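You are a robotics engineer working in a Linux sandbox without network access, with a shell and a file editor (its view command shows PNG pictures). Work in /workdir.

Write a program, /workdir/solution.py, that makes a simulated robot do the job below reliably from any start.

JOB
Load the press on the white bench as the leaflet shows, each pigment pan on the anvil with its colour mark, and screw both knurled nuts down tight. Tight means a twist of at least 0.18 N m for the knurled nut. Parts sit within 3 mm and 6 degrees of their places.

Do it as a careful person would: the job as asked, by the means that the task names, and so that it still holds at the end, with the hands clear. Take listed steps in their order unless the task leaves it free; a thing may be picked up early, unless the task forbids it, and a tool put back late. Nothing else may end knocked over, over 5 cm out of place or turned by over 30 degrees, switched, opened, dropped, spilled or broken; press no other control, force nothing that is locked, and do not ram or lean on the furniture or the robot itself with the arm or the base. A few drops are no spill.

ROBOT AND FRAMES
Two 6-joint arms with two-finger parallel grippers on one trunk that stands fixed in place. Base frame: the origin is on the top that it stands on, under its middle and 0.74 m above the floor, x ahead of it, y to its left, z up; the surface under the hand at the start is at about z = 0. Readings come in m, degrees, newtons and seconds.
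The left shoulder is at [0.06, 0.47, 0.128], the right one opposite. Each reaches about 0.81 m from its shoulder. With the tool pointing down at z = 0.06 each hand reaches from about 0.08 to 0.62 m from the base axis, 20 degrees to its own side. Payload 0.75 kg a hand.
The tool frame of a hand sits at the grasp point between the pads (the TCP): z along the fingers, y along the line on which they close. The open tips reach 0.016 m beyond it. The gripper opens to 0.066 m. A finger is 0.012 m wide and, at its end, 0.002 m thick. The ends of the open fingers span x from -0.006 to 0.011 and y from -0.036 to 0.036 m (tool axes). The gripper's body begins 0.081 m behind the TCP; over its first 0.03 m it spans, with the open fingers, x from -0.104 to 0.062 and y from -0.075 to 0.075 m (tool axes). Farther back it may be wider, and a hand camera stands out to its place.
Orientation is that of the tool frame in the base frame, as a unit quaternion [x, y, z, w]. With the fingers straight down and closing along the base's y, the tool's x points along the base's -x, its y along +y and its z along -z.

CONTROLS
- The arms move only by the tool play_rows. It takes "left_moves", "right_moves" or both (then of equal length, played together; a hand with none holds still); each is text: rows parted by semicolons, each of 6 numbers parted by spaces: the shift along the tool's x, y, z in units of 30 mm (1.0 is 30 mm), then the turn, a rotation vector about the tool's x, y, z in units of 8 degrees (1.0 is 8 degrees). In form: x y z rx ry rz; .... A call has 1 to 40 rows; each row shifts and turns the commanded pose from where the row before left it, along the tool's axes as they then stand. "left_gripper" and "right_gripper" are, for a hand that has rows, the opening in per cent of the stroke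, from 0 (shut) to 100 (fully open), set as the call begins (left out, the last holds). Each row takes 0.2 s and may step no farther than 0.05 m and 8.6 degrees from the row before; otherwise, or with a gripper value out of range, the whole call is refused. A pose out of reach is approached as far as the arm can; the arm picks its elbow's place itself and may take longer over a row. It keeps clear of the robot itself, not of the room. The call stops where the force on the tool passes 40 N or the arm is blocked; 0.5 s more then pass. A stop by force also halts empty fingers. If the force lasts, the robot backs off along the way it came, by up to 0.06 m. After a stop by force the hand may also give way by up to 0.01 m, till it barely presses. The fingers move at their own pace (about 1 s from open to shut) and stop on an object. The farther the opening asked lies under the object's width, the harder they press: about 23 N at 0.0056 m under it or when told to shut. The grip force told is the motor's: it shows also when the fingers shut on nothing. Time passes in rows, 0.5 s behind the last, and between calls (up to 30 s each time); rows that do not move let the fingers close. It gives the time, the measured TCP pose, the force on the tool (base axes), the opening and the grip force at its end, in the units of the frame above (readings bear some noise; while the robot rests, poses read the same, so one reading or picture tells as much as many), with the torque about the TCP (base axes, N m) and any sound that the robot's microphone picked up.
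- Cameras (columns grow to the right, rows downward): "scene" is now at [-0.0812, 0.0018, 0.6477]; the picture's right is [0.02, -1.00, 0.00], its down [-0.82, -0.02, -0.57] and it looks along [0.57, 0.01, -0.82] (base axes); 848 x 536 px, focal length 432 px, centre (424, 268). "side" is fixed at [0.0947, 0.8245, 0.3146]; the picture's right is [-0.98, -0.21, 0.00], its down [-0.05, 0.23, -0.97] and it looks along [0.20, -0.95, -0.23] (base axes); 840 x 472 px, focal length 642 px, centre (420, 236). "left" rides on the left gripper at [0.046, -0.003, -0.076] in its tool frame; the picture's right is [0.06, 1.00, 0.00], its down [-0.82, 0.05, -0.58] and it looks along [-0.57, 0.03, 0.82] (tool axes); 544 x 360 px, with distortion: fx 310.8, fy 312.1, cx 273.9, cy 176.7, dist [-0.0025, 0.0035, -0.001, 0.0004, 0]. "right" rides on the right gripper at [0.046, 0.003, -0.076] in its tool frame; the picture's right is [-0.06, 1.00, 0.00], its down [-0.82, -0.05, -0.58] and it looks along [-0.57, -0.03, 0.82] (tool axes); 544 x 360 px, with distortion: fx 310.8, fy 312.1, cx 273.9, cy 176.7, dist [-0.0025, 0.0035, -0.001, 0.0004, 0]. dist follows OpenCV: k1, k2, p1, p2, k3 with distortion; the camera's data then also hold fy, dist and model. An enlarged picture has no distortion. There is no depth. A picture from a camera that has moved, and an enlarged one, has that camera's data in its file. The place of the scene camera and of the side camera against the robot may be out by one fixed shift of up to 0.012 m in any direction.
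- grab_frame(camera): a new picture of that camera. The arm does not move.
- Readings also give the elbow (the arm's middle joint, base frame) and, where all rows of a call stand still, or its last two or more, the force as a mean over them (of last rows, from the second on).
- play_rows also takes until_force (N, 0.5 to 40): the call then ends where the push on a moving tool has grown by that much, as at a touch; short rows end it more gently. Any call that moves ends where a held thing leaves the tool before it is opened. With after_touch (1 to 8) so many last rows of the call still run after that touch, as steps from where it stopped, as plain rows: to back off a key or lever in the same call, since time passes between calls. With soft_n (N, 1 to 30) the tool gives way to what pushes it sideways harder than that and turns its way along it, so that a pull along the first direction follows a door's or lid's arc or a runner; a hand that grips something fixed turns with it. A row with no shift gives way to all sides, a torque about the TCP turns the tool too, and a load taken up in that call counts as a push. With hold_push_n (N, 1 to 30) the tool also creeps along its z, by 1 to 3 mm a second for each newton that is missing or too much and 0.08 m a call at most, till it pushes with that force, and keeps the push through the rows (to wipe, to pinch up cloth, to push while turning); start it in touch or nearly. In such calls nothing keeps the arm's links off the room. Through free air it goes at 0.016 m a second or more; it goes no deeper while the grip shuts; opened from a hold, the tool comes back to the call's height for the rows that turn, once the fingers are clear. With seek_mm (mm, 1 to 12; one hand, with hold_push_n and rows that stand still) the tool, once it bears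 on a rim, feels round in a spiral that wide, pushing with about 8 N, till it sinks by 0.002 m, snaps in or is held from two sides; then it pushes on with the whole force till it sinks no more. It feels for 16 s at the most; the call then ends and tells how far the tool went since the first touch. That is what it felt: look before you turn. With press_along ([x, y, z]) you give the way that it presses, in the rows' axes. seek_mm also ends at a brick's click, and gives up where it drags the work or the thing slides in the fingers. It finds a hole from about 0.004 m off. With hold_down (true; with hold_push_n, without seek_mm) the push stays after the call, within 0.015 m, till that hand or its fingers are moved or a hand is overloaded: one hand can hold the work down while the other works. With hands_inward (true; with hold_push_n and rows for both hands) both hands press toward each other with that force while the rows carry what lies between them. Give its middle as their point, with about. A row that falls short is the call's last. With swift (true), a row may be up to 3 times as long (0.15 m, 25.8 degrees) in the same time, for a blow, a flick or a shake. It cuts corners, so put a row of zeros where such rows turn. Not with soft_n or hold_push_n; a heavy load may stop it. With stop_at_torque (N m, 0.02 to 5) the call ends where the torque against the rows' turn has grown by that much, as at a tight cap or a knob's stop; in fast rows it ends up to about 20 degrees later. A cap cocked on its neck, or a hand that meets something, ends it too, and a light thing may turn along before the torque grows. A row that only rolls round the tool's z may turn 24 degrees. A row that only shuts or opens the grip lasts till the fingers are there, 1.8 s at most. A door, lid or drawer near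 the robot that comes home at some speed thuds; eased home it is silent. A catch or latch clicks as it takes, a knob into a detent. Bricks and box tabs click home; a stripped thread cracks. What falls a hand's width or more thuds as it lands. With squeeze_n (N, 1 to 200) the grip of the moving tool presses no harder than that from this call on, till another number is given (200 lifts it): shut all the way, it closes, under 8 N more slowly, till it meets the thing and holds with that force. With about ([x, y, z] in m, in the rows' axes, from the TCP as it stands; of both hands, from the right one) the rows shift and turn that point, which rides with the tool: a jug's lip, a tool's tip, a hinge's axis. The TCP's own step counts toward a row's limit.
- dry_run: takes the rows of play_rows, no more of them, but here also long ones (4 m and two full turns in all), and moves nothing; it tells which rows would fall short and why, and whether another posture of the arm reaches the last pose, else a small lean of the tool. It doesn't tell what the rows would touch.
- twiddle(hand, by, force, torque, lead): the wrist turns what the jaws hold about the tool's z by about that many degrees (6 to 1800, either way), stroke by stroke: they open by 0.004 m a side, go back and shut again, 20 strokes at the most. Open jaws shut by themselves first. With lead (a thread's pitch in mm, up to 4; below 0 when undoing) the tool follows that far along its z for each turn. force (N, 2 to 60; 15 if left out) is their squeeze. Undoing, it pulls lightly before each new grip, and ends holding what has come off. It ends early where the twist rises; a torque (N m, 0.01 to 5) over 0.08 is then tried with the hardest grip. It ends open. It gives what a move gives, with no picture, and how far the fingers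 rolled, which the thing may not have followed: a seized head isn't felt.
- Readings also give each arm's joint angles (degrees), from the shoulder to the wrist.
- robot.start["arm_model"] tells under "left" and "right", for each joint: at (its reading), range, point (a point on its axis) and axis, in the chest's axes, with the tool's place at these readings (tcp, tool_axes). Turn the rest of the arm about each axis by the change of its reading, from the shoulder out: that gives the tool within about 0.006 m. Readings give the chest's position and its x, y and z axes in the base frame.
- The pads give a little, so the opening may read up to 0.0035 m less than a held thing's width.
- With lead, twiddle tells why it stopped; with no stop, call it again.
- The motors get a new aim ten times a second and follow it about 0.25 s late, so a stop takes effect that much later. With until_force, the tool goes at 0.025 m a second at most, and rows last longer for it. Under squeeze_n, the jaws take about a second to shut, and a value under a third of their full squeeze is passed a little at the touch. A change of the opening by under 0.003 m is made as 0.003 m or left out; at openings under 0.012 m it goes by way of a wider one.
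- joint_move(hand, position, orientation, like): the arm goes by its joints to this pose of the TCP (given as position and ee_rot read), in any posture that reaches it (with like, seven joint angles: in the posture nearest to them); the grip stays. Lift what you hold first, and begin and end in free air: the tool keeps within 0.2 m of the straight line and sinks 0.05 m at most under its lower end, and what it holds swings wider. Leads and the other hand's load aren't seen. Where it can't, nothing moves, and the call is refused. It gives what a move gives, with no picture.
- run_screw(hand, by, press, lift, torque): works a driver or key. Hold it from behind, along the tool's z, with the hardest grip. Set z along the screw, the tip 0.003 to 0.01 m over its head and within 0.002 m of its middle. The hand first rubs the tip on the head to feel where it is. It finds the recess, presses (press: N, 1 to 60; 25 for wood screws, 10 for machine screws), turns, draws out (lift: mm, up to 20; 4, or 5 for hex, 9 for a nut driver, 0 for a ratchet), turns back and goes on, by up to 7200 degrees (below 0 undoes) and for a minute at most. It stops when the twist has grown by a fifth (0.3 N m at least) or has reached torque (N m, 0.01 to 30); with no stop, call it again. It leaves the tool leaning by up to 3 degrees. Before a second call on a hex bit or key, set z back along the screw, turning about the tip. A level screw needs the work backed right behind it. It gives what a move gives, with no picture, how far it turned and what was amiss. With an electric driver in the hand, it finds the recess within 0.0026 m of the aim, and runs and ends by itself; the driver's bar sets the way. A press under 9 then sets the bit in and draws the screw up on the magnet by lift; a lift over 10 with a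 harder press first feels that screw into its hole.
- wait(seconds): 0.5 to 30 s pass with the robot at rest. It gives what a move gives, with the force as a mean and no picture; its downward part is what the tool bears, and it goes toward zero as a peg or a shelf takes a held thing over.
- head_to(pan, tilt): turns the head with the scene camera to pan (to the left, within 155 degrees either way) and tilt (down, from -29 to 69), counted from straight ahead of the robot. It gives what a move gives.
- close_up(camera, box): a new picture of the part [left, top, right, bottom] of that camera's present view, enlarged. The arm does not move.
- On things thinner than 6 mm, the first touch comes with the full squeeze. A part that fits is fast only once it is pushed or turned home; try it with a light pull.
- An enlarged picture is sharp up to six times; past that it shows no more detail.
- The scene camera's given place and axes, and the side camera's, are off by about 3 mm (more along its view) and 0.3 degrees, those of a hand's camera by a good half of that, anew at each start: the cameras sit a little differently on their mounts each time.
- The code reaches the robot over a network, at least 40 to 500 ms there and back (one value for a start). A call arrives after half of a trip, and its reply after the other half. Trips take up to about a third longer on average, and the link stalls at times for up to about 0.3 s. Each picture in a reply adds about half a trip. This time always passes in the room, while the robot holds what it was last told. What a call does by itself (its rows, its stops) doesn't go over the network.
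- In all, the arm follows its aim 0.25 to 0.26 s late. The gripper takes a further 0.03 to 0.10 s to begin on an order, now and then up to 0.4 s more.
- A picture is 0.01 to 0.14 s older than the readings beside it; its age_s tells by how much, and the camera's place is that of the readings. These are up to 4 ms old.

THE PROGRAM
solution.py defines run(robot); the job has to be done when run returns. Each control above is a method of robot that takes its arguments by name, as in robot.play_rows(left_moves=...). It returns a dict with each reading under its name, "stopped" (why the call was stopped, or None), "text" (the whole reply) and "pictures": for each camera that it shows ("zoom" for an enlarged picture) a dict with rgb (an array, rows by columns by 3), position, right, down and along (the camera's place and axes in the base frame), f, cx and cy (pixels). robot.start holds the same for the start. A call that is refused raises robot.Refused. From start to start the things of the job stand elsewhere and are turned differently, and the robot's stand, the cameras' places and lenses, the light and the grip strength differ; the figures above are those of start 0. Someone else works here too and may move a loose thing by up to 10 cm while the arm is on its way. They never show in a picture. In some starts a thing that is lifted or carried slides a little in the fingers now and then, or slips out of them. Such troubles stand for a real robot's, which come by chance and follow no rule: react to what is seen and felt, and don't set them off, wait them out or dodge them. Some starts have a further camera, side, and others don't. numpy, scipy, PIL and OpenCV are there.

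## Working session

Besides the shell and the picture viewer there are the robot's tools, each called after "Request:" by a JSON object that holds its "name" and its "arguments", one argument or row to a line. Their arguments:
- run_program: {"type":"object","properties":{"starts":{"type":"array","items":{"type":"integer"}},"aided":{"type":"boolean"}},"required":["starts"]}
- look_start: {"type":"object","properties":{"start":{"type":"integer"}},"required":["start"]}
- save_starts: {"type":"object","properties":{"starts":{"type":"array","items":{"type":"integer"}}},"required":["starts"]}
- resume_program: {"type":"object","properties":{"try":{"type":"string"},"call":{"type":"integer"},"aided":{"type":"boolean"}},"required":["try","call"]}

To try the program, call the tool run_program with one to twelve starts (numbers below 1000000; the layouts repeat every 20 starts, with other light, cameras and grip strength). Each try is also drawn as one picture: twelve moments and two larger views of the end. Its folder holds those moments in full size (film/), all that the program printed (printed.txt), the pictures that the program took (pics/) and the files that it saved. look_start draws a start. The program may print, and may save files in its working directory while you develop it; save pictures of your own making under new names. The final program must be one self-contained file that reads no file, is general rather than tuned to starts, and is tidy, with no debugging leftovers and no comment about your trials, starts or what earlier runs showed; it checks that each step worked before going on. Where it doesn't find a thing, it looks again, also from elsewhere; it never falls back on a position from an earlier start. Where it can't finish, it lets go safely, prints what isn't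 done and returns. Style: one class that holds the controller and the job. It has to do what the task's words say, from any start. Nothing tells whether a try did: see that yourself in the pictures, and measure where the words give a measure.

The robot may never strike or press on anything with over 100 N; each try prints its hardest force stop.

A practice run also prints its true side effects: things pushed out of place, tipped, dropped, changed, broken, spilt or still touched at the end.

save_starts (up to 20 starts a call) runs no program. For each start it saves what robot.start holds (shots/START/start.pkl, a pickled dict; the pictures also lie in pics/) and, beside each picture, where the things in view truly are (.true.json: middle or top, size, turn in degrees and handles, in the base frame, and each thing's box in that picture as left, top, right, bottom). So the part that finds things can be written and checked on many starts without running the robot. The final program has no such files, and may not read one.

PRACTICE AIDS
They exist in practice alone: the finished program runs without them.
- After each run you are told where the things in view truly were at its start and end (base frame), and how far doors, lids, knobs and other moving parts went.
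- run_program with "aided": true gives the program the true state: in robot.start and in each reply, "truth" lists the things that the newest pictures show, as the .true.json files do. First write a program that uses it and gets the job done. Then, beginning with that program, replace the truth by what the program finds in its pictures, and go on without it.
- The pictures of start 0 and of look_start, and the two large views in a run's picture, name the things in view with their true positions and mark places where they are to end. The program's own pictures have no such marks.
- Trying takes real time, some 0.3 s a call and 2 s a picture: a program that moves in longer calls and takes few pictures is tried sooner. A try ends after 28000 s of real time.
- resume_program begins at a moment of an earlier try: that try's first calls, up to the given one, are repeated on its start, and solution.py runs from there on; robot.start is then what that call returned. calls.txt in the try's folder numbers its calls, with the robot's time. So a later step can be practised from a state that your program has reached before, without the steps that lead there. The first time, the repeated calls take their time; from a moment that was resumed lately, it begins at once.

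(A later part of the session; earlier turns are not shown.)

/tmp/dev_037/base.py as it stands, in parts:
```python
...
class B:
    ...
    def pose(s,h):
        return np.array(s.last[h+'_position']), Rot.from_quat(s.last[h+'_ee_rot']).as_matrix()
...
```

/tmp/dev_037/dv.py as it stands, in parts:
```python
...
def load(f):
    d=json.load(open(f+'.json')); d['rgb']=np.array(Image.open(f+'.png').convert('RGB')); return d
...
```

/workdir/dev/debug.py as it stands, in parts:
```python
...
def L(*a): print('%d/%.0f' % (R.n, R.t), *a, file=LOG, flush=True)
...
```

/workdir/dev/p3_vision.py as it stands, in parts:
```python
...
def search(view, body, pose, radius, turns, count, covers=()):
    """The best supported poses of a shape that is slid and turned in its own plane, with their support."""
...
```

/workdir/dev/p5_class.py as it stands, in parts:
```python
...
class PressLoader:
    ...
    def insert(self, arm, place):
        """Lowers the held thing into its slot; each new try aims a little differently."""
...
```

```bash
cd /workdir; cat dev/p3_vision.py dev/p4_hand.py dev/p9_run.py
```

```text
# ---------------------------------------------------------------- pictures

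GAMMA = 2.2
PLAY = np.array([0.9, 0.9, 0.005, 0.12])  # of a piece in the press: along x and y, in yaw and in outline


def make_view(picture):
    """A picture with its lens, its stated pose and the channels, linear in light, in which edges are sought."""
    rgb = np.asarray(picture["rgb"], np.float32)
    light = 255 * (rgb / 255) ** GAMMA
    r, g, b = cv2.split(light)
    tint = norm(rgb - rgb.mean(2, keepdims=True), axis=2) * 1.5
    channels = cv2.merge([(r + g + b) / 3, (r - b) / 2, (2 * g - r - b) / 3.5, tint])
    level = 255 * (cv2.GaussianBlur(channels[..., 0], (0, 0), 1.5) / 255) ** (1 / GAMMA) + 2
    gain = cv2.merge([8 / np.sqrt(level) / (GAMMA * (level / 255) ** (GAMMA - 1))] * 3 + [8 / np.sqrt(level)])
    axes = np.array([picture["right"], picture["down"], picture["along"]], float).T
    return Record(rgb=rgb, channels=cv2.GaussianBlur(channels, (0, 0), 0.7), gain=gain, size=np.array(rgb.shape[1::-1]),
                  pose=rigid(Rotation.from_matrix(axes).as_matrix(), np.array(picture["position"]) * 1000),
                  focal=np.array([picture["f"], picture.get("fy", picture["f"])], float),
                  centre=np.array([picture["cx"], picture["cy"]]) - 0.5,
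                  lens=np.array(picture.get("dist", np.zeros(5)), float), free=np.ones(rgb.shape[:2], np.uint8))


def project(view, points):
    """Pixels of points in the camera's frame."""
    flat = np.clip(points[..., :2] / np.maximum(points[..., 2:], 1.0), -4, 4)
    x, y = flat[..., :1], flat[..., 1:]
    k1, k2, p1, p2, k3 = view.lens
    r = np.minimum(x * x + y * y, 1.5)
    flat = flat * (1 + r * (k1 + r * (k2 + r * k3))) + np.concatenate(
        [2 * p1 * x * y + p2 * (r + 2 * x * x), p1 * (r + 2 * y * y) + 2 * p2 * x * y], -1)
    return flat * view.focal + view.centre


def lookup(image, pixels):
    """Interpolated values of an image at a table of pixels."""
    pixels = np.asarray(pixels, np.float32)
    return cv2.remap(image, pixels[..., 0], pixels[..., 1], cv2.INTER_LINEAR, borderMode=cv2.BORDER_REPLICATE)


def in_sight(view, pixels):
    inside = (pixels > 2).all(-1) & (pixels < view.size - 3).all(-1)
    cells = np.clip(np.round(pixels), 0, view.size - 1).astype(int)
    return inside & (view.free[cells[..., 1], cells[..., 0]] > 0)


def mask_fingers(view, tool, opening):
    """Marks the pixels that the fingers cover; tool is their frame as the camera sees it."""
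    for side in (-1, 1):
        for hull in FINGER_HULLS:
            pixels = project(view, apply(tool, on_finger(hull, side, opening)))
            cv2.fillConvexPoly(view.free, cv2.convexHull(np.round(pixels).astype(np.int32)), 0)
    rim = int(view.focal[0] * 0.006) + 2
    view.free = cv2.erode(view.free, cv2.getStructuringElement(cv2.MORPH_ELLIPSE, (2 * rim + 1, 2 * rim + 1)))


def shown(body, edges, pose, covers):
    """The edge samples that neither the shape itself nor its covers hide from the camera."""
    keep = ~hidden(edges[:, :3], inv(pose)[:3, 3], body.solids, -0.2)
    for other, other_pose in covers:
        back = inv(other_pose)
        keep &= ~hidden(apply(back @ pose, edges[:, :3]), back[:3, 3], other.solids, 0.6)
    return edges[keep]


def traced(view, body, pose, covers=()):
    """The edge samples of a shape that should show, with their pixels and outward normals."""
    edges = shown(body, edges_seen_from(body, inv(pose)[:3, 3]), pose, covers)
    points = apply(pose, edges[:, :3])
    pixels = project(view, points)
    keep = (points[:, 2] > 15) & in_sight(view, pixels)
    edges, points, pixels = edges[keep], points[keep], pixels[keep]
    tangent = project(view, points + 0.05 * edges[:, 3:6] @ pose[:3, :3].T) - pixels
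    outward = project(view, points + 0.05 * edges[:, 6:9] @ pose[:3, :3].T) - pixels
    normals = np.c_[-tangent[:, 1], tangent[:, 0]] / (norm(tangent, axis=1, keepdims=True) + 1e-9)
    normals *= np.where((normals * outward).sum(1, keepdims=True) < 0, -1, 1)
    return Record(points=edges[:, :3], pixels=pixels, normals=normals, kinds=edges[:, 9].astype(int),
                  weights=edges[:, 10], pieces=edges[:, 12], depth=np.median(points[:, 2]) if len(points) else 1.0)


def contrast(change, kind):
    """Strength of an edge of the given kind from the channels' change in the outward direction."""
    if kind == ANY:
        return norm(change[..., :3], axis=-1)
    return np.maximum({BRIGHT: -change[..., 0], DARK: change[..., 0], TINT: -change[..., 3]}[kind], 0)


def edge_candidates(view, trace, reach):
    """Offsets and strengths of the four best edges along each sample's normal."""
    offsets = np.arange(-reach - 1, reach + 1.01, 0.5)
    across = trace.normals[:, ::-1] * (-1, 1)
    ray = trace.pixels[:, None] + offsets[:, None] * trace.normals[:, None]
    profile = sum(lookup(view.channels, ray + k * across[:, None]) for k in (-1.5, 0, 1.5)) / 3
    change, offsets = profile[:, 2:] - profile[:, :-2], offsets[1:-1]
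    strength, weighted = np.zeros((2,) + change.shape[:2])
    gain = lookup(view.gain, ray[:, 1:-1])
    for kind in set(trace.kinds):
        rows = trace.kinds == kind
        strength[rows], weighted[rows] = contrast(change[rows], kind), contrast(change[rows] * gain[rows], kind)
    before, middle, after = strength[:, :-2], strength[:, 1:-1], strength[:, 2:]
    peak = (middle >= before) & (middle > after) & in_sight(view, ray[:, 2:-2])
    place = offsets[1:-1] + 0.25 * (before - after) / np.minimum(before - 2 * middle + after, -1e-6)
    middle = np.where(peak, weighted[:, 1:-1], 0)
    best = np.argsort(-middle, axis=1)[:, :4]
    return np.take_along_axis(place, best, 1), np.take_along_axis(middle, best, 1)


def refine(view, body, start, prior, covariance, covers=(), blur=1.5):
    """Fits a shape to the edges, held loosely to the prior pose.

    Further unknowns let all edges lie a bit outward, and each loose piece shift, turn and swell by its play.
    """
    pieces = np.arange(body.edges[:, 12].max()) + 1
    pose, width, extras = start, None, np.zeros(1 + len(PLAY) * len(pieces))
    stiffness = np.diag(np.r_[np.zeros(7), np.tile(PLAY, len(pieces)) ** -2])
    stiffness[:6, :6] = inv(covariance)
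    for _ in range(12):
        trace = traced(view, body, pose, covers)
        seen = trace.weights.sum()
        if seen < 10:
            return Record(pose=pose, information=np.zeros((6, 6)), score=0.0, seen=seen, surprise=0.0)
        scale = view.focal[0] / trace.depth
        finest = np.hypot(0.8, body.rough * scale)
        last = width is not None and width <= 1.02 * finest
        width = max(finest, blur * scale if width is None else width * 0.62)
        points = apply(pose, trace.points)
        pull = trace.normals * view.focal / points[:, 2:]
        pull = np.c_[pull, -(pull * points[:, :2]).sum(1) / points[:, 2]] @ pose[:3, :3]
        pull = np.c_[pull, np.cross(trace.points, pull), np.full(len(pull), scale)]
        jacobian = np.hstack([pull] + [pull[:, (0, 1, 5, 6)] * (trace.pieces == k)[:, None] for k in pieces])
        trace.pixels += trace.normals * (jacobian[:, 6:] @ extras)[:, None]
        offsets, strengths = edge_candidates(view, trace, np.ceil(2.5 * width + 1))
        presence = strengths ** 2 / (strengths ** 2 + 2.7 ** 2)
        noise = np.hypot(0.2, 0.04 * scale) * np.sqrt(max(1.0, seen / 16)) * max(1.0, width / 2.5)
        stiffness[6, 6] = np.hypot(0.3 / scale, 0.04) ** -2
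        step, away = np.zeros(len(stiffness)), np.r_[step_of(inv(prior) @ pose), extras]
        for _ in range(4):
            misses = offsets - (jacobian @ step)[:, None]
            votes = presence * np.sqrt(strengths / (strengths + 12)) * np.exp(-0.5 * (misses / width) ** 2)
            votes *= (trace.weights * np.sqrt(votes.max(1)) / (votes.sum(1) + 0.03))[:, None]
            normal = jacobian.T @ (jacobian * votes.sum(1)[:, None]) / noise ** 2
            step += np.linalg.solve(normal + stiffness,
                                    jacobian.T @ (votes * misses).sum(1) / noise ** 2 - stiffness @ (away + step))
        pose, extras = pose @ nudge(step[:6]), extras + step[6:]
        if last:
            break
    information = normal[:6, :6] - normal[:6, 6:] @ np.linalg.solve((normal + stiffness)[6:, 6:], normal[6:, :6])
    support = presence * (strengths / (strengths + 12)) ** 0.15 * np.exp(-0.5 * (misses / width) ** 2)
    away = np.r_[step_of(inv(prior) @ pose), 0, extras[1:]]
    return Record(pose=pose, information=information, score=trace.weights @ support.max(1) / seen, seen=seen,
                  surprise=away @ stiffness @ away)


def voter(view, plane, cell, half, rim):
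    """A function that gives the support of edge samples for each shift, in cells, along a plane."""
    steps = np.arange(-half - rim, half + rim + 1) * cell
    grid = np.stack(np.meshgrid(steps, steps, [0.0]), -1)[:, :, 0]
    blur = 0.5 * cell * view.focal[0] / max(norm(plane[:3, 3]), 60)
    smooth, gains = cv2.GaussianBlur(view.channels, (0, 0), blur), 1 / cv2.GaussianBlur(1 / view.gain, (0, 0), 2 * blur)

    @cache
    def slopes(level):
        points = apply(plane, grid + (0, 0, level))
        pixels = project(view, points)
        flat, visible = lookup(smooth, pixels), in_sight(view, pixels) & (points[..., 2] > 15)
        gain = lookup(gains, pixels) * visible[..., None]
        return [cv2.Sobel(flat, -1, *axis, scale=0.125) * gain for axis in ((1, 0), (0, 1))]

    @cache
    def support(level, kind, sector):
        (gx, gy), a, b = slopes(level), cos(sector * np.pi / 12), sin(sector * np.pi / 12)
        strength = np.maximum(contrast(a * gx + b * gy, kind) - 0.7 * contrast(a * gy - b * gx, ANY), 0)
        return strength / (strength + 6)

    def vote(points, outward, kinds, weights):
        votes = np.zeros((2 * half + 1, 2 * half + 1), np.float32)
        cells = np.clip(np.round(points[:, :2] / cell).astype(int) + rim, 0, 2 * rim)
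        sectors = np.round(np.arctan2(outward[:, 1], outward[:, 0]) * 12 / np.pi).astype(int)
        for (x, y), sector, (level, kind, weight) in zip(cells, sectors, np.c_[points[:, 2], kinds, weights].tolist()):
            layer = support(round(level), int(kind), sector % (12 if kind == ANY else 24))
            votes += weight * layer[y:y + len(votes), x:x + len(votes)]
        return cv2.GaussianBlur(votes, (0, 0), 0.7) - 0.6 * cv2.GaussianBlur(votes, (0, 0), 4)

    return vote


def peaks_of(votes, count):
    peaks = np.argwhere((votes >= cv2.dilate(votes, np.ones((7, 7)))) & (votes > 0))
    return peaks[np.argsort(-votes[tuple(peaks.T)])[:count]]


def search(view, body, pose, radius, turns, count, covers=()):
    """The best supported poses of a shape that is slid and turned in its own plane, with their support."""
    cell = (1.0 if body.round else 1.6) * (1.0 if radius < 60 else 1.4)
    half = int(radius / cell) + 1
    vote = voter(view, pose, cell, half, int(body.radius / cell) + 2)
    edges = shown(body, level_edges(body, inv(pose)[:3, 3]), pose, covers)
    edges = edges[::max(1, len(edges) // 110)]
    best, best_turn = np.zeros((2, 2 * half + 1, 2 * half + 1), np.float32)
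    for turn in turns:
        spin = standing(yaw=turn)
        votes = vote(apply(spin, edges[:, :3]), apply(spin, edges[:, 6:9]), edges[:, 9], edges[:, 10])
        best_turn[votes > best] = turn
        best = np.maximum(best, votes)
    return [(best[y, x], pose @ standing((x - half) * cell, (y - half) * cell, 0, best_turn[y, x]))
            for y, x in peaks_of(best, count)]


def rummage(view, body, poses, radius, count):
    """The best supported places of a shape that is slid across the picture from any of these poses on one ray."""
    cell, origin = 1.0 if body.round else 1.6, np.mean([pose[:3, 3] for pose in poses], 0)
    half, found = int(radius / cell) + 1, []
    vote = voter(view, rigid(None, origin), cell, half, int(1.5 * np.hypot(body.radius, body.height) / cell))
    for pose in poses:
        trace = traced(view, body, pose)
        points = np.pad((trace.pixels - project(view, origin)) * origin[2] / view.focal, ((0, 0), (0, 1)))
        votes = vote(points, trace.normals, trace.kinds, trace.weights / np.sqrt(trace.weights.sum() + 1))
        found += [(votes[y, x], shifted(pose, np.r_[x - half, y - half, 0] * cell * pose[2, 3] / origin[2]))
                  for y, x in peaks_of(votes, count)]
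    return sorted(found, key=lambda item: -item[0])


def fit(view, body, pose, covariance, covers=()):
    """Pose of a shape in the camera's frame, given a guess and its covariance."""
    sigma = np.sqrt(np.diag(covariance))
    starts = []
    if not body.solids:
        starts = [pose @ standing(*np.multiply(way, sigma[:3])) for way in product((-1, 1), repeat=3)]
    elif sigma[:2].max() > 0.8:
        turns = (0,) if body.round or sigma[5] < 0.01 else np.linspace(-2, 2, 7) * sigma[5]
        radius = 3.5 * sigma[:2].max() + 2
        for rise in (0,) if sigma[2] < 2.0 else (-1.5, 0, 1.5):
            starts += search(view, body, pose @ standing(z=rise * sigma[2]), radius, turns, 2, covers)
        starts = [start for _, start in sorted(starts, key=lambda item: -item[0])[:4]]
        if body.round and pose[2, 3] > 50 and pose[:3, 2] @ pose[:3, 3] > -0.6 * norm(pose[:3, 3]):
            starts += [start for _, start in rummage(view, body, [pose], 3.5 * sigma[:3].max() + 2, 2)]
    blur = 1.0 if body.round else 1.5
    fits = [refine(view, body, start, pose, covariance, covers, blur) for start in [pose] + starts]
    best = max(fits, key=lambda f: f.score * f.seen ** 0.5 * np.exp(-f.surprise / 120))
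    again = refine(view, body, best.pose, pose, covariance, covers, 0.5)
    return again if again.score > 0.97 * best.score else best


def changes(view, earlier, count):
    """The points on the bench where a picture differs most from an earlier one that was taken alike."""
    rgb, before = view.rgb / view.rgb.mean(), earlier.rgb / earlier.rgb.mean()
    beyond = np.maximum(rgb - cv2.dilate(before, None), cv2.erode(before, None) - rgb).max(2)
    pixels = peaks_of(cv2.GaussianBlur(np.clip(beyond - 0.04, 0, 0.25), (0, 0), 4) - 0.02, 4 * count)[:, ::-1]
    rays = np.c_[(pixels - view.centre) / view.focal, np.ones(len(pixels))] @ view.pose[:3, :3].T
    points = view.pose[:3, 3] + rays * (20 - view.pose[2, 3]) / rays[:, 2:]
    return [point for point in points if 40 < point[0] < 540 and abs(point[1]) < 540][:count]


def ridges(view, points):
    """Which of these points, given in the camera's frame, lie on a strong edge in the picture."""
    pixels = project(view, points)[None]
    slopes = [lookup(view.channels, pixels + way) - lookup(view.channels, pixels - way) for way in np.eye(2) / 2]
    strength = norm((slopes * lookup(view.gain, pixels))[:, 0, :, :3], axis=(0, 2))
    return (strength > 4) & in_sight(view, pixels[0])


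def attitudes(body, heading):
    """The ways in which a part may lie about its middle after a fall."""
    if body.round:
        slants = [(0, 0), *product(range(0, 360, 60), (25,))]
        slants += product(range(0, 360, 15), (90, 106) if body.height > body.radius else ())
    else:
        slants = product(np.degrees(heading) + np.arange(-40, 41, 2.5), (0, 12, -12, 24, -24))
    return [slanting((0, 0, 0), *np.radians(slant)) @ standing(z=-body.height / 2) for slant in slants]


def doubt(view, body, pose):
    """Covariance of what blur, glare and the coarse shape add to a fitted pose."""
    distance = norm(pose[:3, 3]) + 1
    blur = 0.3 * distance / view.focal[0] + 0.02
    share = blur / min(body.radius, 40)
    ray = np.r_[pose[:3, 3] @ pose[:3, :3], 0, 0, 0]
    tilt = (200 if body.round else 50) * share
    return spread(0.6 * blur, 0.6 * blur, tilt, 30 * share) + np.outer(ray, ray) * (1.6 * share) ** 2


def colour_at(view, pose, points):
    """Median colour of some points of a shape as a share of the bench's white, and how much their brightness varies."""
    white = np.percentile(view.rgb[::3, ::3], 85, axis=(0, 1))
    rgb = lookup(view.rgb, project(view, apply(pose, points))[None])[0]
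    low, middle, high = np.percentile(rgb.sum(1), (10, 50, 90))
    return np.median(rgb, 0) / white, (high - low) / (middle + 30)


def hue_of(colour):
    r, g, b = colour
    return np.arctan2(np.sqrt(3) * (g - b), 2 * r - g - b)


def shades(colour, mottle):
    """The descriptions that suit a colour; its mottle may be unknown."""
    strong = colour.max() > 1.45 * colour.min() + 0.04
    plain, mottled = (True, True) if mottle is None else (mottle < 0.33, mottle >= 0.33)
    suits = {"tinted": strong and plain, "brass": strong and mottled and colour[2] < 0.5 * colour[1],
             "light": not strong and plain and colour.mean() > 0.3, "dark": not strong and colour.mean() < 0.36}
    return [name for name in suits if suits[name]]


# ---------------------------------------------------------------- the arm and the hand

FULL_OPENING = 66.0
EASY_BEND, LEAST_BEND, MOST_PITCH = 36.0, 25.0, 121.0
LIFT = np.array([0.3, 1, 1, -2])  # how base, shoulder, elbow and wrist share in a small lift
UP, DOWN = np.sign(LIFT), -np.sign(LIFT)


def arm_links(model, chest):
    shoulder, elbow, wrist = np.array(model["point"])[[1, 3, 5]] * 1000
    return Record(shoulder=shoulder + chest, upper=norm(elbow - shoulder), fore=norm(wrist - elbow),
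                  hand=norm(np.array(model["tcp"]) * 1000 - wrist))


def wrist_from_shoulder(links, tool):
    return tool[:3, 3] - links.hand * tool[:3, 2] - links.shoulder


def posture(links, tool):
    """Bend of the elbow, pitch and roll of the wrist in degrees; the bend is 0 beyond reach."""
    ray = wrist_from_shoulder(links, tool)
    bend = np.arccos(np.clip((ray @ ray - links.upper ** 2 - links.fore ** 2) / (2 * links.upper * links.fore), -1, 1))
    dip = np.arctan2(links.upper * sin(bend), links.fore + links.upper * cos(bend))
    forearm = turned(np.array([-ray[1], ray[0], 0]) / norm(ray[:2]) * dip) @ ray / norm(ray)
    x, y, z = forearm @ tool[:3, :3]
    return np.degrees([bend, np.arctan2(np.hypot(x, y), z), np.arctan2(-y, -x)])


def within_reach(links, tool, bend):
    """The pose, drawn towards the shoulder as far as is needed to keep the elbow bent."""
    ray = wrist_from_shoulder(links, tool)
    longest = links.upper ** 2 + links.fore ** 2 + 2 * links.upper * links.fore * cos(np.radians(bend))
    excess = max(0.0, 1 - np.sqrt(max(longest - ray[2] ** 2, 1.0)) / norm(ray[:2]))
    return shifted(tool, -excess * ray * (1, 1, 0))


def joint_angles(links, tool):
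    """The angles of base, shoulder, elbow and wrist in degrees, counted leftward and upward."""
    ray, bend = wrist_from_shoulder(links, tool), np.radians(posture(links, tool)[0])
    shoulder = np.arctan2(ray[2], norm(ray[:2]))
    shoulder += np.arctan2(links.fore * sin(bend), links.upper + links.fore * cos(bend))
    pitch = np.arctan2(tool[2, 2], tool[:2, 2] @ ray[:2] / norm(ray[:2]))
    return np.degrees([np.arctan2(ray[1], ray[0]), shoulder, -bend, pitch - shoulder + bend])


def swing(links, tool, turns):
    """The pose after these four joints have turned by so many degrees."""
    base, shoulder = np.radians(joint_angles(links, tool)[:2])
    across = np.array([sin(base), -cos(base), 0])
    elbow = links.upper * np.array([cos(shoulder) * cos(base), cos(shoulder) * sin(base), sin(shoulder)])
    joints = ((0, np.array([0, 0, 1])), (0, across), (elbow, across), (wrist_from_shoulder(links, tool), across))
    for (point, axis), turn in reversed(list(zip(joints, np.radians(turns)))):
        centre = links.shoulder + point
        tool = rigid(turned(turn * axis), centre) @ shifted(tool, -centre)
    return tool


def led(links, tool, ways, lift=0.0):
    """The command for a pose, or for a lift above it, that leads the joints against friction on their ways."""
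    reach = norm(tool[:2, 3] - links.shoulder[:2])
    ahead, back = np.array([(0.2, 0.0055 * max(reach - 230, 0), 0.5, 0.0), (-0.15, -0.45, -0.2, -0.2)])
    lead = (ahead + back) / 2 + ways * (ahead - back) / 2
    return swing(links, tool, lead + np.degrees(lift / (reach + 260)) * LIFT)


def bearing(links, position):
    return np.arctan2(position[1] - links.shoulder[1], position[0] - links.shoulder[0])


def swivel(links, tool):
    """How far the hand is turned about the vertical from the arm's own direction."""
    return wrapped(np.arctan2(-tool[0, 1], tool[1, 1]) - bearing(links, tool[:3, 3]))


def swung(links, start, end, stride):
    """Poses from start to end that keep a held thing upright and do not wind the wrist up."""
    swivels = np.array([swivel(links, start), swivel(links, end)])
    headings = swivels + [bearing(links, start[:3, 3]), bearing(links, end[:3, 3])]
    first, last = (standing(yaw=-yaw) @ rigid(pose[:3, :3]) for yaw, pose in zip(headings, (start, end)))
    lean = rotvec_of(inv(first) @ last)
    count = int(max(norm(end[:3, 3] - start[:3, 3]) / stride,
                    (abs(headings[1] - headings[0]) + norm(lean)) / np.radians(7))) + 1
    poses = []
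    for share in np.arange(1, count + 1) / count:
        position = start[:3, 3] + share * (end[:3, 3] - start[:3, 3])
        yaw = bearing(links, position) + np.interp(share, (0, 1), swivels)
        poses.append(standing(*position, yaw) @ first @ rigid(turned(share * lean)))
    return poses


def straight(start, end, stride):
    twist = twist_between(start, end)
    count = int(max(norm(twist[:3]) / stride, norm(twist[3:]) / np.radians(7.5))) + 1
    return [moved(start, twist * k / count) for k in range(1, count + 1)]


def vantage(tool):
    """The pose drawn back, where the tool leans, so far that it points at what lay under it."""
    return shifted(tool, tool[:3, 2] * (1, 1, 0) * (tool[2, 3] - 55) / tool[2, 2])


def holding(height, lean):
    """Pose of the tool in the frame of a part whose axis meets the finger ends at that height."""
    turn = turned([0, -np.radians(lean), 0]) @ np.diag([-1.0, 1, -1])
    return rigid(turn, (0, 0, height)) @ rigid(None, (-TIP_MIDDLE - np.clip(lean / 12, -2, 2), 0, -TIP_Z))


def holding_aslant(body, lean):
    """Pose of the tool in the frame of a part that lies on its side."""
    return holding(0.58 * body.height, lean) @ standing(z=4)


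def tipped(grip):
    """How a part that is held at a steep lean is tipped as it is set down; let go, it rights itself."""
    axis = np.cross(grip[:3, 2], (0, 0, -1))
    excess = min(np.arctan2(norm(axis), -grip[2, 2]) - np.radians(36), np.radians(28))
    return rigid(turned(excess * axis / norm(axis))) if excess > 0 else np.eye(4)


def at_finger_ends(points, tool, opening):
    """How many of these points lie where the open fingers end."""
    x, y, z = apply(inv(tool), points).T
    return np.sum((abs(x - TIP_MIDDLE) < 8) & (abs(abs(y) - opening / 2 - 1) < 6) & (abs(z - TIP_Z + 7) < 10))


@cache
def hand_points(opening):
    """Points on those sides of the fingers, rail, camera and bracket that can meet something."""
    points = []
    for z in np.arange(TIP_Z, -66, -4.0):
        half, thick = (np.interp(-z, (-TIP_Z, 20, 36, 47, 66), sizes)
                       for sizes in ((5, 12.5, 17, 25, 26), (1.5, 17.5, 25, 34, 38)))
        xs, ys = np.linspace(-half, half, int(half / 3) + 2), np.linspace(0, thick, int(thick / 6) + 2)
        rim = [(x, y) for x in xs for y in ys if abs(x) == half or y in (0, thick)]
        points += [on_finger((TIP_MIDDLE + x, y, z), side, opening) for x, y in rim for side in (-1, 1)]
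    for low, high, half, z in ((-26, 30, 75, -68), (34, 62, 14, -64), (-108, -30, 24, -95)):
        points += [(x, y, z) for x in np.linspace(low, high, (high - low) // 7 + 1)
                   for y in np.linspace(-half, half, half // 4 + 1)]
    return np.array(points)


def run(robot):
    PressLoader(robot).work()
```

```bash
cd /workdir/dev; cat debug.py | head -150; cat sm.py; cat res.sh; cat lose.py; cat drop.py
```

```text
import time, pickle, traceback, os
np.set_printoptions(precision=1, suppress=True, linewidth=200)
OBS = []
LOG = open('log.txt', 'w')
def dg(s): return np.r_[s[:3], np.degrees(s[3:])]
class Counting:
    def __init__(s, r): s.r = r; s.n = 0; s.t = 0; s.start = r.start; s.Refused = r.Refused
    def __getattr__(s, k):
        def f(**a):
            s.n += 1; x = getattr(s.r, k)(**a); s.t = x.get('time_s', s.t); s.last = x
            extra = [q for q in x if not any(w in q for w in ('_position', '_ee_rot', '_force', '_torque', '_grip_width', '_joint', '_elbow', 'chest', 'head pan', 'joints allow', 'time_s', 'text', 'pictures', 'stopped', 'taken', 'truth', 'mean force', 'times; it has', 'stops so far'))]
            if x.get('stopped') and 'torque grew' not in x['stopped'] or extra: L('!!', k, x.get('stopped'), {q: x[q] for q in extra})
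            return x
        return f
def L(*a): print('%d/%.0f' % (R.n, R.t), *a, file=LOG, flush=True)
_fit = fit
def fit(*a):
    global LASTFIT
    LASTFIT = _fit(*a); return LASTFIT
class Debug(PressLoader):
    pic = None
    def flush(s):
        if s.pic is not None: cv2.imwrite('o%04d.jpg' % s.pic[0], s.pic[2][..., ::-1]); s.pic = None
    def observe(s, camera, view, frame, body, covers=(), demands=EXPECTED):
        guess, _, cov = s.relation(camera, frame)
        ok = super().observe(camera, view, frame, body, covers, demands); f = LASTFIT
        name = lambda b: next((k for k in SHAPES if SHAPES[k] is b), 'press' if b.solids else 'fingers')
        arm = camera.parent
        OBS.append(dict(n=R.n, loaded=len(STEPS) - len(s.steps), arm=arm and arm.name, reading=arm and arm.reading, world=s.where(frame), kind=name(body), guess=guess, cov=cov, covers=[(name(b), p) for b, p in covers], tool=inv(camera.pose) if arm else None, opening=arm and arm.opening, pose=f.pose, score=f.score, ok=ok, held=bool(arm) and arm.held is frame))
        if s.pic is None or s.pic[1] is not view:
            s.flush(); im = np.clip((view.rgb / 255) ** 0.75 * 255, 0, 255).astype(np.uint8); s.pic = (R.n, view, cv2.resize(im, None, fx=1.5, fy=1.5, interpolation=cv2.INTER_CUBIC))
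        for u in (traced(view, body, f.pose, covers).pixels + .5) * 1.5 - .5:
            cv2.circle(s.pic[2], (int(u[0] * 16), int(u[1] * 16)), 13, (0, 255, 255) if ok else (255, 0, 0), -1, cv2.LINE_AA, 4)
        if f.seen >= 10: L('   see', getattr(frame, 'kind', 'fingers'), 'ok' if ok else 'NO', '%.2f/%d/%.0f%s' % (f.score, f.seen, f.surprise, 'z' if view.focal[0] > 450 else ''), dg(step_of(inv(guess) @ f.pose)), 'sd', dg(np.sqrt(np.diag(cov))))
        return ok
    def move(s, arm, poses, opening=None, **o):
        r = super().move(arm, poses, opening, **o)
        L('      mv', len(poses), 'z%.1f' % poses[-1][2, 3], 'miss', dg(s.miss(arm, poses[-1])), 'bias', dg(arm.bias), 'F', np.array(R.last[arm.name + '_force']), 'w%.1f' % arm.opening, 'post', posture(arm.links, arm.reading).round())
        return r
    def play(s, arm, commands, *a, **k):
        r = super().play(arm, commands, *a, **k)
        if len(commands) <= 3: L('      pl', arm.pose[:3, 3], 'F', np.array(R.last[arm.name + '_force']), 'w%.1f' % arm.opening)
        return r
    def approach(s, arm, goal, *a):
        super().approach(arm, goal, *a)
        L('      ap', 'z%.1f' % goal[2, 3], 'miss', dg(s.miss(arm, goal)), 'bias', dg(arm.bias), 'F', np.array(R.last[arm.name + '_force']), 'w%.1f' % arm.opening, 'post', posture(arm.links, arm.reading).round())
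    def look(s, arm, thing):
        L('  look', thing.kind)
        super().look(arm, thing); L('  err', dg(twist_between(arm.reading, arm.pose)))
    def measure_held(s, arm):
        r = super().measure_held(arm); L('  held' if r else 'NOTE held unseen', dg(step_of(arm.held.pose @ holding(arm.held.part.grip, 0)))); return r
    def plan(s, thing, slot):
        t = time.time(); p = super().plan(thing, slot)
        L('PLAN', thing.kind, slot, p.arm.name, 'cost %.1f' % p.cost, 'lean %.0f' % np.degrees(np.arctan2(p.grip[0, 2], -p.grip[2, 2])), 'rest', None if p.rest is None else p.rest[:2, 3], '%.1fs' % (time.time() - t)); return p
    def stroke_plan(s, nut):
        p = super().stroke_plan(nut); L('PLAN strokes', p.arm.name, 'cost %.1f' % p.cost, 'lean %.0f' % np.degrees(np.arcsin(p.grip[0, 2])), 'turn %.0f' % np.degrees(p.yaws[0] - p.yaws[-1])); return p
    def sweep(s, arm, poses, *a, **k):
        ok = super().sweep(arm, poses, *a, **k); r = R.last; s.peak = arm.twist
        L('  sweep', dg(s.miss(arm, poses[-1])), 'F', np.array(r[arm.name + '_force']), 'T %.2f' % arm.twist, 'w%.1f' % arm.opening, ok); return ok
    def stroke(s, nut, plan, drag, firm):
        p = s.where(nut)[:3, 3]; r = super().stroke(nut, plan, drag, firm); L('  stroke from', p, 'drag', drag[:2], 'z %.1f' % s.nut_heights[nut.slot], firm, r); return r
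    def is_down(s, arm, nut):
        z = s.nut_heights[nut.slot]; r = super().is_down(arm, nut); L('SEATED down', r, nut.pose[:3, 3], 'counted %.1f' % z, 'T %.2f' % s.peak); return r
    def inspect(s, thing):
        super().inspect(thing); L('NOTE lies', thing.kind, thing.pose[:3, 3].round(), 'tilt %.0f' % tilt_of(thing.pose), 'on press', (inv(s.press.pose) @ thing.pose)[:2, 3].round(), thing.grounded)
    def retreat(s, setback):
        L('SETBACK', setback); super().retreat(setback)
    def prepare(s):
        if 'RESUME' not in globals(): super().prepare()
    def is_seated(s, arm, thing, slot):
        r = super().is_seated(arm, thing, slot); L('SEATED', thing.kind, r, thing.pose[:3, 3] - (slot, 0, thing.part.seat), 'tilt %.1f' % tilt_of(thing.pose)); return r
    def survey(s, kind):
        L('SURVEY'); old = list(s.things)
        try: super().survey(kind)
        finally: L('found' if not old else 'NOTE found', [(t.kind, s.where(t)[:3, 3].round().astype(int).tolist(), round(tilt_of(t.pose))) for t in s.things if not any(t is o for o in old)])
    def install(s, kind, slot):
        s.flush(); L('STEP', kind, slot)
        if s.bench: s.save()
        return super().install(kind, slot)
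    def save(s):
            keep = [a.wide for a in s.arms], s.bench.view, s.untouched
            def slim(v): return Record(**{**v.__dict__, 'rgb': v.rgb.astype(np.uint8), 'channels': None, 'gain': None})
            for a in s.arms: a.wide = slim(a.wide)
            s.bench.view = slim(s.bench.view); s.untouched = slim(s.untouched)
            pickle.dump({k: v for k, v in s.__dict__.items() if k not in ('robot', 'pic')}, open('state%04d.pkl' % R.n, 'wb'))
            for a, w in zip(s.arms, keep[0]): a.wide = w
            s.bench.view, s.untouched = keep[1:]
def wrap(name):
    def f(s, *a, **k):
        L(' ' + name, *[x for x in a if isinstance(x, (int, float, str))])
        r = getattr(PressLoader, name)(s, *a, **k)
        if isinstance(r, (int, float)): L(' ' + name, '-> %.1f' % r)
        return r
    setattr(Debug, name, f)
for _n in WRAP if 'WRAP' in globals() else 'pick put_down sight insert slide_down settle lower tighten travel set_grip'.split(): wrap(_n)
def run(robot):
    global R
    R = Counting(robot); d = Debug.__new__(Debug) if 'RESUME' in globals() else Debug(R); d.robot = R
    try:
        if 'RESUME' in globals():
            d.__dict__.update(pickle.load(open(RESUME, 'rb'))); d.bench.view.rgb = d.bench.view.rgb.astype(np.float32)
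            if 'HOOK' in globals(): HOOK(d)
            d.shapes['press'] = SHAPES['press']
            for k, x in STEPS[:len(STEPS) - len(d.steps)]:
                if k not in ('tile', 'nut', 'tighten'): d.shapes['press'] = joined(d.shapes['press'], SHAPES[k], x, PARTS[k].seat)
            for k in SHAPES:
                if k != 'press': d.shapes[k] = SHAPES[k]
            for t in d.things: t.body, t.part = d.shapes[t.kind], PARTS[t.kind]
            d.nut_heights = {x: z for x, z in d.nut_heights.items() if ('nut', x) not in d.steps}
            d.__dict__.setdefault('snags', np.zeros((0, 3))); d.__dict__.setdefault('lost', {}); d.__dict__.setdefault('refuted', []); d.__dict__.setdefault('suspects', [])
            if 'untouched' not in d.__dict__:
                import glob; d0 = pickle.load(open(sorted(glob.glob(RESUME[:-8] + '*.pkl'))[0], 'rb')); d.untouched = d0['bench'].view
            d.untouched.rgb = d.untouched.rgb.astype(np.float32)
            for t in d.things: t.__dict__.setdefault('origin', None); t.__dict__.setdefault('rest', None); t.__dict__.setdefault('stray', False); t.__dict__.setdefault('grounded', True); t.__dict__.setdefault('sighted', t.pose)
            R.n = int(RESUME[-8:-4])
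        d.work()
    finally: d.flush(); L('END'); pickle.dump(OBS, open('obs.pkl', 'wb'))
import sys,re
# compact summary of a log: sm.py rundir [from to regex]
def tidy(l): return re.sub(r' +',' ',l).replace('[ ','[').replace(' ]',']')
if len(sys.argv)>2 and sys.argv[2].isdigit():
    L=open(sys.argv[1]+'/log.txt').read().splitlines()
    a,b=int(sys.argv[2]),int(sys.argv[3]); pat=sys.argv[4] if len(sys.argv)>4 else '.'
    for l in L:
        if 'None {\'stops so far' not in l and a<=int(l.split('/')[0])<=b and re.search(pat,l): print(tidy(l)[:170])
else:
  for run in sys.argv[1:]:
    print('==',run); o=''
    for l in map(tidy,open(run+'/log.txt').read().splitlines()):
        if 'None {\'stops so far' in l: continue
        w=l.split(); n=w[0].split('/')[0]
        if w[1]=='STEP': o+='\n'*(w[2:4] in (['collar','-48.0'],['tile','-48.0'],['plunger','-48.0'],['plate','0.0'],['nut','-86.0'],['nut','86.0']))+' | %s %s'%(n,w[2])
        elif w[1]=='PLAN' and w[2]=='strokes': o+=' %s%s/%s'%(w[3][0],w[7],w[9])
        elif w[1]=='PLAN': o+=' %s%s'%(w[4][0],w[8])+(' REST' if w[10]!='None' else '')
        elif w[1]=='SEATED': o+=' '+('' if w[3]=='True' else 'NOT ')+' '.join(w[4:]).replace('tilt ','t')
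        elif re.search(r'SETBACK|!!|NOTE|END',l): o+='\n    '+l[:150]+'\n   '
    print(re.sub(r'\n +\n','\n',o))
#!/bin/sh
# res.sh RUN CALL [extra.py]
cd /workdir/dev; echo "RESUME = '/workdir/runs/$1/state$(printf %04d $2).pkl'" > /tmp/extra.py; [ -n "$3" ] && cat $3 >> /tmp/extra.py; ./build.sh debug /tmp/extra.py

def HOOK(d):
    d.note(R.start)
    for a in d.arms: a.command, a.bias, a.parked = a.reading, np.zeros(6), False
    t = min((t for t in d.things if t.kind == LOSE[0]), key=lambda t: norm(t.pose[:2, 3] - LOSE[1]))
    d.forget(t); d.lost[t.kind] = t.pose; d.steps = d.steps[:LOSE[2]]
    global STEPS
    STEPS = STEPS[:STEPS.index(d.steps[0]) + LOSE[2]]

import random
_play = Debug.play
def play(s, arm, commands, opening=None, **o):
    key = len(s.steps); st = s.__dict__.setdefault('drops', {})
    if arm.held and arm.held.kind in DROP and opening is None:
        if key not in st: st[key] = random.Random(hash((key, round(float(s.press.pose[0, 3]))))).randint(*DROP_ROWS)
        k = st[key]
        if k >= 0:
            if k < len(commands) - 2:
                st[key] = -1
                if k: _play(s, arm, commands[:k], None, **o)
                p = s.where(arm.held)
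                L('NOTE drop', arm.held.kind, p[:3, 3].round(), 'on press', (inv(s.press.pose) @ p)[:2, 3].round())
                _play(s, arm, commands[k:k + 2], arm.opening + 14)
                _play(s, arm, [raised(arm.reading, 15), raised(arm.reading, 30)] + [raised(arm.reading, 30)] * 2)
                _play(s, arm, [arm.command] * 5, 0)
                arm.command, arm.bias = arm.reading, np.zeros(6)
                return False
            st[key] = max(k - len(commands), 0)
    return _play(s, arm, commands, opening, **o)
Debug.play = play
_install = Debug.install
def install(s, kind, slot):
    bad = s.__dict__.setdefault('bad', set())
    if kind == 'tighten' or (slot in bad and kind != 'plate' and kind != 'bar'): return
    try: _install(s, kind, slot)
    except Setback as e:
        L('NOTE GAVE UP', e); bad.add(slot); s.lost.clear()
        if kind in ('plate', 'bar') or any(a.held for a in s.arms): raise
Debug.install = install
```

```bash
cd /workdir/dev; ls ../runs | tail -30; python3 sm.py 040_start46 30 130 '.' | cut -c1-170 | head -90
```

```text
032_start2
032_start3
032_start4
033_start2
033_start5
034_start2
035_start2
036_start21
036_start22
036_start25
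036_start29
036_start30
036_start31
037_start27
037_start28
037_start32
037_start34
037_start35
037_start38
038_start20
038_start23
038_start24
038_start26
038_start33
038_start39
039_start20
040_start40
040_start44
040_start46
040_start49Traceback (most recent call last):
  File "/workdir/dev/sm.py", line 5, in <module>
    L=open(sys.argv[1]+'/log.txt').read().splitlines()
      ~~~~^^^^^^^^^^^^^^^^^^^^^^^^
FileNotFoundError: [Errno 2] No such file or directory: '040_start46/log.txt'
```

```bash
cd /workdir/dev; python3 sm.py ../runs/040_start46 30 130 'NOTE|SETBACK|SURVEY|PLAN|STEP|SEATED|found' | cut -c1-200 | head -40; cat > /tmp/hues.py <<'E'
import pickle,glob,sys,numpy as np
sys.path.insert(0,'/workdir/dev')
for r in sorted(glob.glob('/workdir/runs/03[678]_*')+glob.glob('/workdir/runs/040_*')):
    f=sorted(glob.glob(r+'/state*.pkl'))[0]
    d=pickle.load(open(f,'rb'))
    print(r[-11:], np.degrees(list(d['marks'].values())).round(), sorted(round(np.degrees(t.hue)) for t in d['things'] if t.kind=='pan'))
E
python3 /tmp/hues.py
```

```text
33/90 NOTE drop pan [277. 6. 69.] on press [-44. -0.]
40/98 SEATED pan True [1.8 0. -0.2] tilt 1.1
40/98 STEP pan 0.0
40/98 PLAN pan 0.0 left cost 0.2 lean 0 rest None 0.1s
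52/128 NOTE drop pan [239. -9. 146.] on press [-4. 2.]
62/140 SETBACK the pan is not in sight
63/144 SURVEY
76/167 NOTE found [('pan', [258, 269, 13], 0)]
81/178 NOTE lies pan [248. 237. 17.] tilt 0 on press [-86. -228.] True
81/178 PLAN pan 0.0 left cost 0.2 lean 0 rest None 0.0s
114/238 SEATED pan True [0.2 0.8 0.3] tilt 0.4
114/238 STEP pan 48.0
114/238 PLAN pan 48.0 left cost 0.4 lean 0 rest None 0.1s
117/244 SETBACK the pan is not in sight
118/246 SURVEY
036_start21 [124. -89.  33.] [-89, 31]
036_start22 [124. -90.  31.] [-87, 30]
036_start25 [126. -90.  32.] [-88, 31]
036_start29 [125. -88.  32.] [-80, 31]
036_start30 [122. -90.  30.] [-78, 31]
036_start31 [124. -90.  35.] [-83, 31]
037_start27 [122. -88.  32.] [-88, 32]
037_start28 [122. -86.  29.] [-87, 30]
037_start32 [123. -91.  32.] [-88, 31]
037_start34 [122. -87.  30.] [-87, 31]
037_start35 [124. -91.  33.] [-88, 31]
037_start38 [125. -89.  33.] [-88, 31]
038_start20 [127. -89.  34.] [-84, 30]
038_start23 [121. -88.  32.] [-88, 31]
038_start24 [124. -90.  32.] [-88, 30]
038_start26 [125. -90.  32.] [-88, 30]
038_start33 [122. -89.  33.] [-87, 31]
038_start39 [124. -90.  40.] [-88, 31]
040_start40 [126. -89.  32.] [-87, 30]
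040_start44 [123. -90.  32.] [-87, 31]
040_start46 [125. -90.  32.] [-84, 30]
040_start49 [125. -88.  30.] [-88, 29]
```

```bash
cd /workdir/dev; python3 sm.py ../runs/040_start46 63 82 'see|NOTE|look' | cut -c1-150 | head -40; ls ../runs/040_start46/o00[6-8]*; python3 - <<'E'
import pickle,numpy as np
d=pickle.load(open('/workdir/runs/040_start46/state0040.pkl','rb'))
for t in d['things']: print(t.kind,t.pose[:3,3].round(), round(np.degrees(t.hue)))
E
```

```text
76/167 see pan ok 0.88/84/2 [-3.2 -22.5 13.1 3.2 3.5 -0.1] sd [17.9 12.5 14. 2.5 2.5 3.9]
76/167 NOTE found [('pan', [258, 269, 13], 0)]
78/178 look pan
79/178 see pan ok 0.88/84/10 [-12.3 -34.1 1.7 0.6 0.2 0.1] sd [8.9 12. 4.9 4.1 4.1 3.]
79/178 see pan NO 0.07/84/41 [-8.3 -6. 11.8 0.2 -0.6 0.5] sd [1.9 1.9 1.8 0.7 0.7 3.]
79/178 see collar ok 0.66/116/2 [1.8 1. -6.2 1.2 1. 0.] sd [2. 1.9 1.9 0.7 0.7 3.]
79/178 see collar ok 0.71/133/2 [2.6 -1.6 -6.1 0.9 1. -0.] sd [1.1 0.8 1.5 0.6 0.6 3.]
79/178 see tile NO 0.04/32/178 [-84.8 -0.3 101.5 -10.5 0.9 1.3] sd [1.4 1. 1.9 0.6 0.6 3.]
79/178 see collar ok 0.79/133/1 [1.9 -2.6 -4.2 0.5 0.4 -0.1] sd [0.9 0.7 1.3 0.6 0.6 3.]
79/178 see tile ok 0.77/86/4 [9.1 -3.3 -9.4 -1. -4.8 -0.2] sd [1. 0.5 1.3 0.6 0.6 3.]
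79/178 see tile ok 0.79/86/3 [11.9 -7.6 -12.2 -2.5 -4.4 0.] sd [0.9 0.6 1.1 0.6 0.6 3.]
80/178 see pan ok 0.82/84/1z [1.2 -1.1 -4.1 0.1 0.1 0.] sd [2.1 2.3 3.8 3.4 3.4 3.2]
81/178 see pan ok 0.81/84/0z [0.2 -0.4 -0.8 0.4 0.1 0.] sd [3.8 3.8 4.2 0.5 0.5 1.1]
81/178 NOTE lies pan [248. 237. 17.] tilt 0 on press [-86. -228.] True
82/183 look pan
../runs/040_start46/o0061.jpg
../runs/040_start46/o0062.jpg
../runs/040_start46/o0076.jpg
../runs/040_start46/o0079.jpg
../runs/040_start46/o0080.jpg
../runs/040_start46/o0081.jpg
../runs/040_start46/o0083.jpg
../runs/040_start46/o0086.jpg
../runs/040_start46/o0087.jpg
../runs/040_start46/o0088.jpg
press [234.  -8.  -0.] -98
plate [ 372. -317.   13.] -16
bar [ 440. -321.   13.] 33
collar [338. 173.   4.] 35
collar [328. 245.   4.] 24
collar [318. 316.   4.] 18
pan [248. 233.  13.] 30
pan [238. 305.  13.] -84
plunger [ 251. -370.    4.] 36
plunger [ 255. -310.    4.] 33
plunger [ 259. -250.    4.] 35
tile [417. 184.  10.] 29
tile [397. 327.  10.] 18
tile [407. 256.  10.] 25
nut [ 310. -273.    4.] 26
nut [ 305. -353.    4.] 28
```

```bash
cd /workdir/runs; for r in 02*_* 03[0-8]_*; do [ -f $r/log.txt ] || continue; grep -q "NOTE drop" $r/log.txt && continue; python3 - $r <<'E'
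import sys,re
r=sys.argv[1]; L=open(r+'/log.txt').read().splitlines()
for i,l in enumerate(L):
    if 'slipped' in l:
        # last wrap-level action and z
        acts=[x.split()[1] for x in L[max(0,i-40):i] if len(x.split())>1 and x.split()[1] in('pick','sight','insert','put_down','slide_down')]
        z=[re.search(r'z(\d+)',x).group(1) for x in L[max(0,i-8):i] if re.search(r' (mv \d+|ap) z\d',x)]
        lies=[re.sub(r' +',' ',x)[:70] for x in L[i:i+200] if 'NOTE lies' in x or 'SEATED' in x][:1]
        print(r,l.split()[0],l.split()[3],acts[-1:],z[-1:],lies)
E
done | cut -c1-170
```

```text
036_start21 88/251 pan ['sight'] ['135'] ['98/274 NOTE lies pan [220. 117. 5.] tilt 0 on press [-129. 179.] True']
036_start21 351/929 tile ['sight'] ['138'] ['361/955 NOTE lies tile [129. -3. 2.] tilt 10 on press [-179. 38.] Fals']
036_start21 524/1384 guide ['sight'] ['132'] ['534/1421 NOTE lies plate [ 314. -350. 13.] tilt 2 on press [ 105. -235']
036_start21 542/1444 guide ['pick'] ['65'] ['552/1484 NOTE lies plate [ 313. -350. 14.] tilt 1 on press [ 104. -235']
036_start22 388/893 guide ['sight'] ['132'] ['398/922 NOTE lies plate [ 328. -302. 14.] tilt 1 on press [310. 115.] ']
036_start25 342/753 plunger ['pick'] ['68'] ['352/776 NOTE lies plunger [ 258. -308. 4.] tilt 1 on press [ 132. -286']
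037_start28 168/350 collar ['sight'] ['145'] ['179/372 NOTE lies collar [296. 138. 26.] tilt 97 on press [-14. 12.] F']
037_start32 413/898 guide ['sight'] ['133'] ['423/931 NOTE lies plate [ 334. -295. 13.] tilt 2 on press [ 304. -146.']
037_start35 231/542 tile ['sight'] ['137'] ['242/564 NOTE lies tile [419. 325. 13.] tilt 0 on press [ 178. -249.] T']
037_start35 626/1524 knurled ['sight'] ['143'] ['637/1550 NOTE lies nut [ 447. -301. -1.] tilt 112 on press [-349. 91.]']
038_start20 274/592 tile ['sight'] ['138'] ['285/612 NOTE lies tile [402. 72. 3.] tilt 0 on press [ -47. -150.] Tru']
```

```bash
cd /workdir/dev; python3 sm.py ../runs/040_start40 225 300 'NOTE|SETBACK|SURVEY|PLAN|STEP|SEATED|found|see collar' | cut -c1-150 | head -50; cat t10.py
```

```text
232/512 see collar ok 0.83/126/0z [-0.8 -0.3 -0.4 -0.2 -0.1 -0.] sd [1.5 1.5 1.6 3. 3. 1.]
232/512 SEATED collar True [0.8 -0.2 -0.4] tilt 0.2
232/512 STEP collar 0.0
232/512 PLAN collar 0.0 left cost 0.7 lean 8 rest None 0.2s
234/519 see collar ok 0.68/133/0 [1. -0. -1.8 0.3 -0.3 0.] sd [2.6 2.5 1.2 0.6 0.6 3.2]
237/528 see collar ok 0.70/133/1z [0.3 0. -1. 0.2 0.2 0.] sd [0.8 0.8 1.1 0.6 0.5 3.2]
242/541 NOTE drop collar [309. 104. 139.] on press [53. -125.]
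246/548 SETBACK the collar has slipped out of the fingers
247/550 SURVEY
253/556 see collar ok 0.72/167/0z [-1.9 -1.2 0.3 0.2 -0.1 -0.] sd [10.1 10.1 10. 3. 8. 8.]
253/556 NOTE found [('collar', [300, 86, 34], 91)]
255/573 see collar NO 0.40/93/2 [15.4 8.9 -2.3 -1.2 0.1 0.1] sd [10.5 6.4 2.3 1.9 4.7 9.]
255/573 see collar NO 0.35/90/7 [23.7 12.9 6.7 1.4 3.5 -0.] sd [10.8 9. 6.8 3.6 4.7 9.]
256/573 see collar NO 0.23/85/15z [15.4 11.2 3.2 -3. 15.6 0.1] sd [10.7 8.8 6.4 3.6 4.7 9.]
256/573 SETBACK the collar is not in sight
257/577 SURVEY
263/582 see collar ok 0.70/97/0z [-0.3 0.2 -0.1 -0. 0. 0.] sd [10.1 10.1 10. 3. 8. 8.]
263/582 NOTE found [('collar', [300, 64, 31], 90)]
265/600 see collar NO 0.37/167/5 [21.9 -10.8 2.1 -0.2 -0.5 0.] sd [10.3 6.7 2.3 1.9 4.7 9.]
265/600 see collar NO 0.41/167/17 [43.7 -14.8 -0.1 -0.4 -0.9 0.3] sd [10.6 9.2 6.7 3.6 4.7 9.]
266/600 see collar NO 0.38/167/4z [21.4 -10.7 1.3 0. -0.7 0.] sd [10.5 9. 6.4 3.6 4.7 9.]
266/600 SETBACK the collar is not in sight
267/605 SURVEY
273/610 see collar ok 0.72/167/0z [-1.7 -1. 0.3 0.1 -0.1 -0.] sd [10.1 10.1 10. 3. 8. 8.]
273/610 NOTE found [('collar', [300, 86, 34], 91)]
275/628 see collar ok 0.43/93/2 [15.5 8.6 -2.3 -0.3 -0. 0.] sd [10.5 6.5 2.4 1.9 4.7 9.]
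276/628 see collar NO 0.37/93/0z [-1.7 -0.2 -0.1 0.2 0. -0.] sd [2.6 2.1 2.1 1.8 2.9 9.2]
276/628 SETBACK the collar is not in sight
277/634 SURVEY
283/639 see collar ok 0.71/97/0z [-0.5 0.3 -0.1 0. 0. -0.] sd [10.1 10.1 10. 3. 8. 8.]
283/639 NOTE found [('collar', [299, 64, 31], 90)]
285/657 see collar NO 0.39/167/5 [20.2 -11.8 2.1 -3.1 0.7 0.] sd [10.3 6.6 2.1 1.9 4.6 9.]
285/657 see collar NO 0.31/167/2 [13.9 -11.3 3.4 2.8 -0.6 -0.1] sd [10.6 9.2 6.7 3.6 4.7 9.]
286/657 see collar NO 0.32/167/1z [-3.9 -2.2 4.8 0.3 1.3 0.] sd [10.5 8.9 6.3 3.5 4.6 9.]
286/657 SETBACK the collar is not in sight
287/661 SURVEY
293/666 see collar ok 0.72/167/0z [-1.6 -1. 0.3 0.1 -0.1 -0.] sd [10.1 10.1 10. 3. 8. 8.]
293/666 NOTE found [('collar', [300, 86, 33], 91)]
295/683 see collar NO 0.39/93/2 [14.4 8.9 -2.9 -0.8 -0.6 0.] sd [10.5 6.4 2.2 1.9 4.7 9.]
295/683 see collar NO 0.34/94/2 [2.1 7. -6.6 -0.6 -4.1 0.1] sd [10.8 9. 6.7 3.6 4.7 9.]
296/683 see collar NO 0.27/94/1z [7.5 7.7 -4.7 0.4 -2.8 -0.] sd [10.7 8.8 6.4 3.5 4.7 9.]
296/683 SETBACK the collar is not in sight
297/687 SURVEY
from rp import *
run=sys.argv[1]; P=pictures(run)
ims=[]
for n in map(int,sys.argv[2:]):
    if n in P:
        print(n,P[n]); im=load(P[n])['rgb']; sc=640/im.shape[1]; im=cv2.resize(im,None,fx=sc,fy=sc,interpolation=cv2.INTER_AREA); cv2.putText(im,str(n),(3,14),0,0.5,(255,0,0),1); ims.append(im)
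tile(ims,2,'/tmp/m.png')
```

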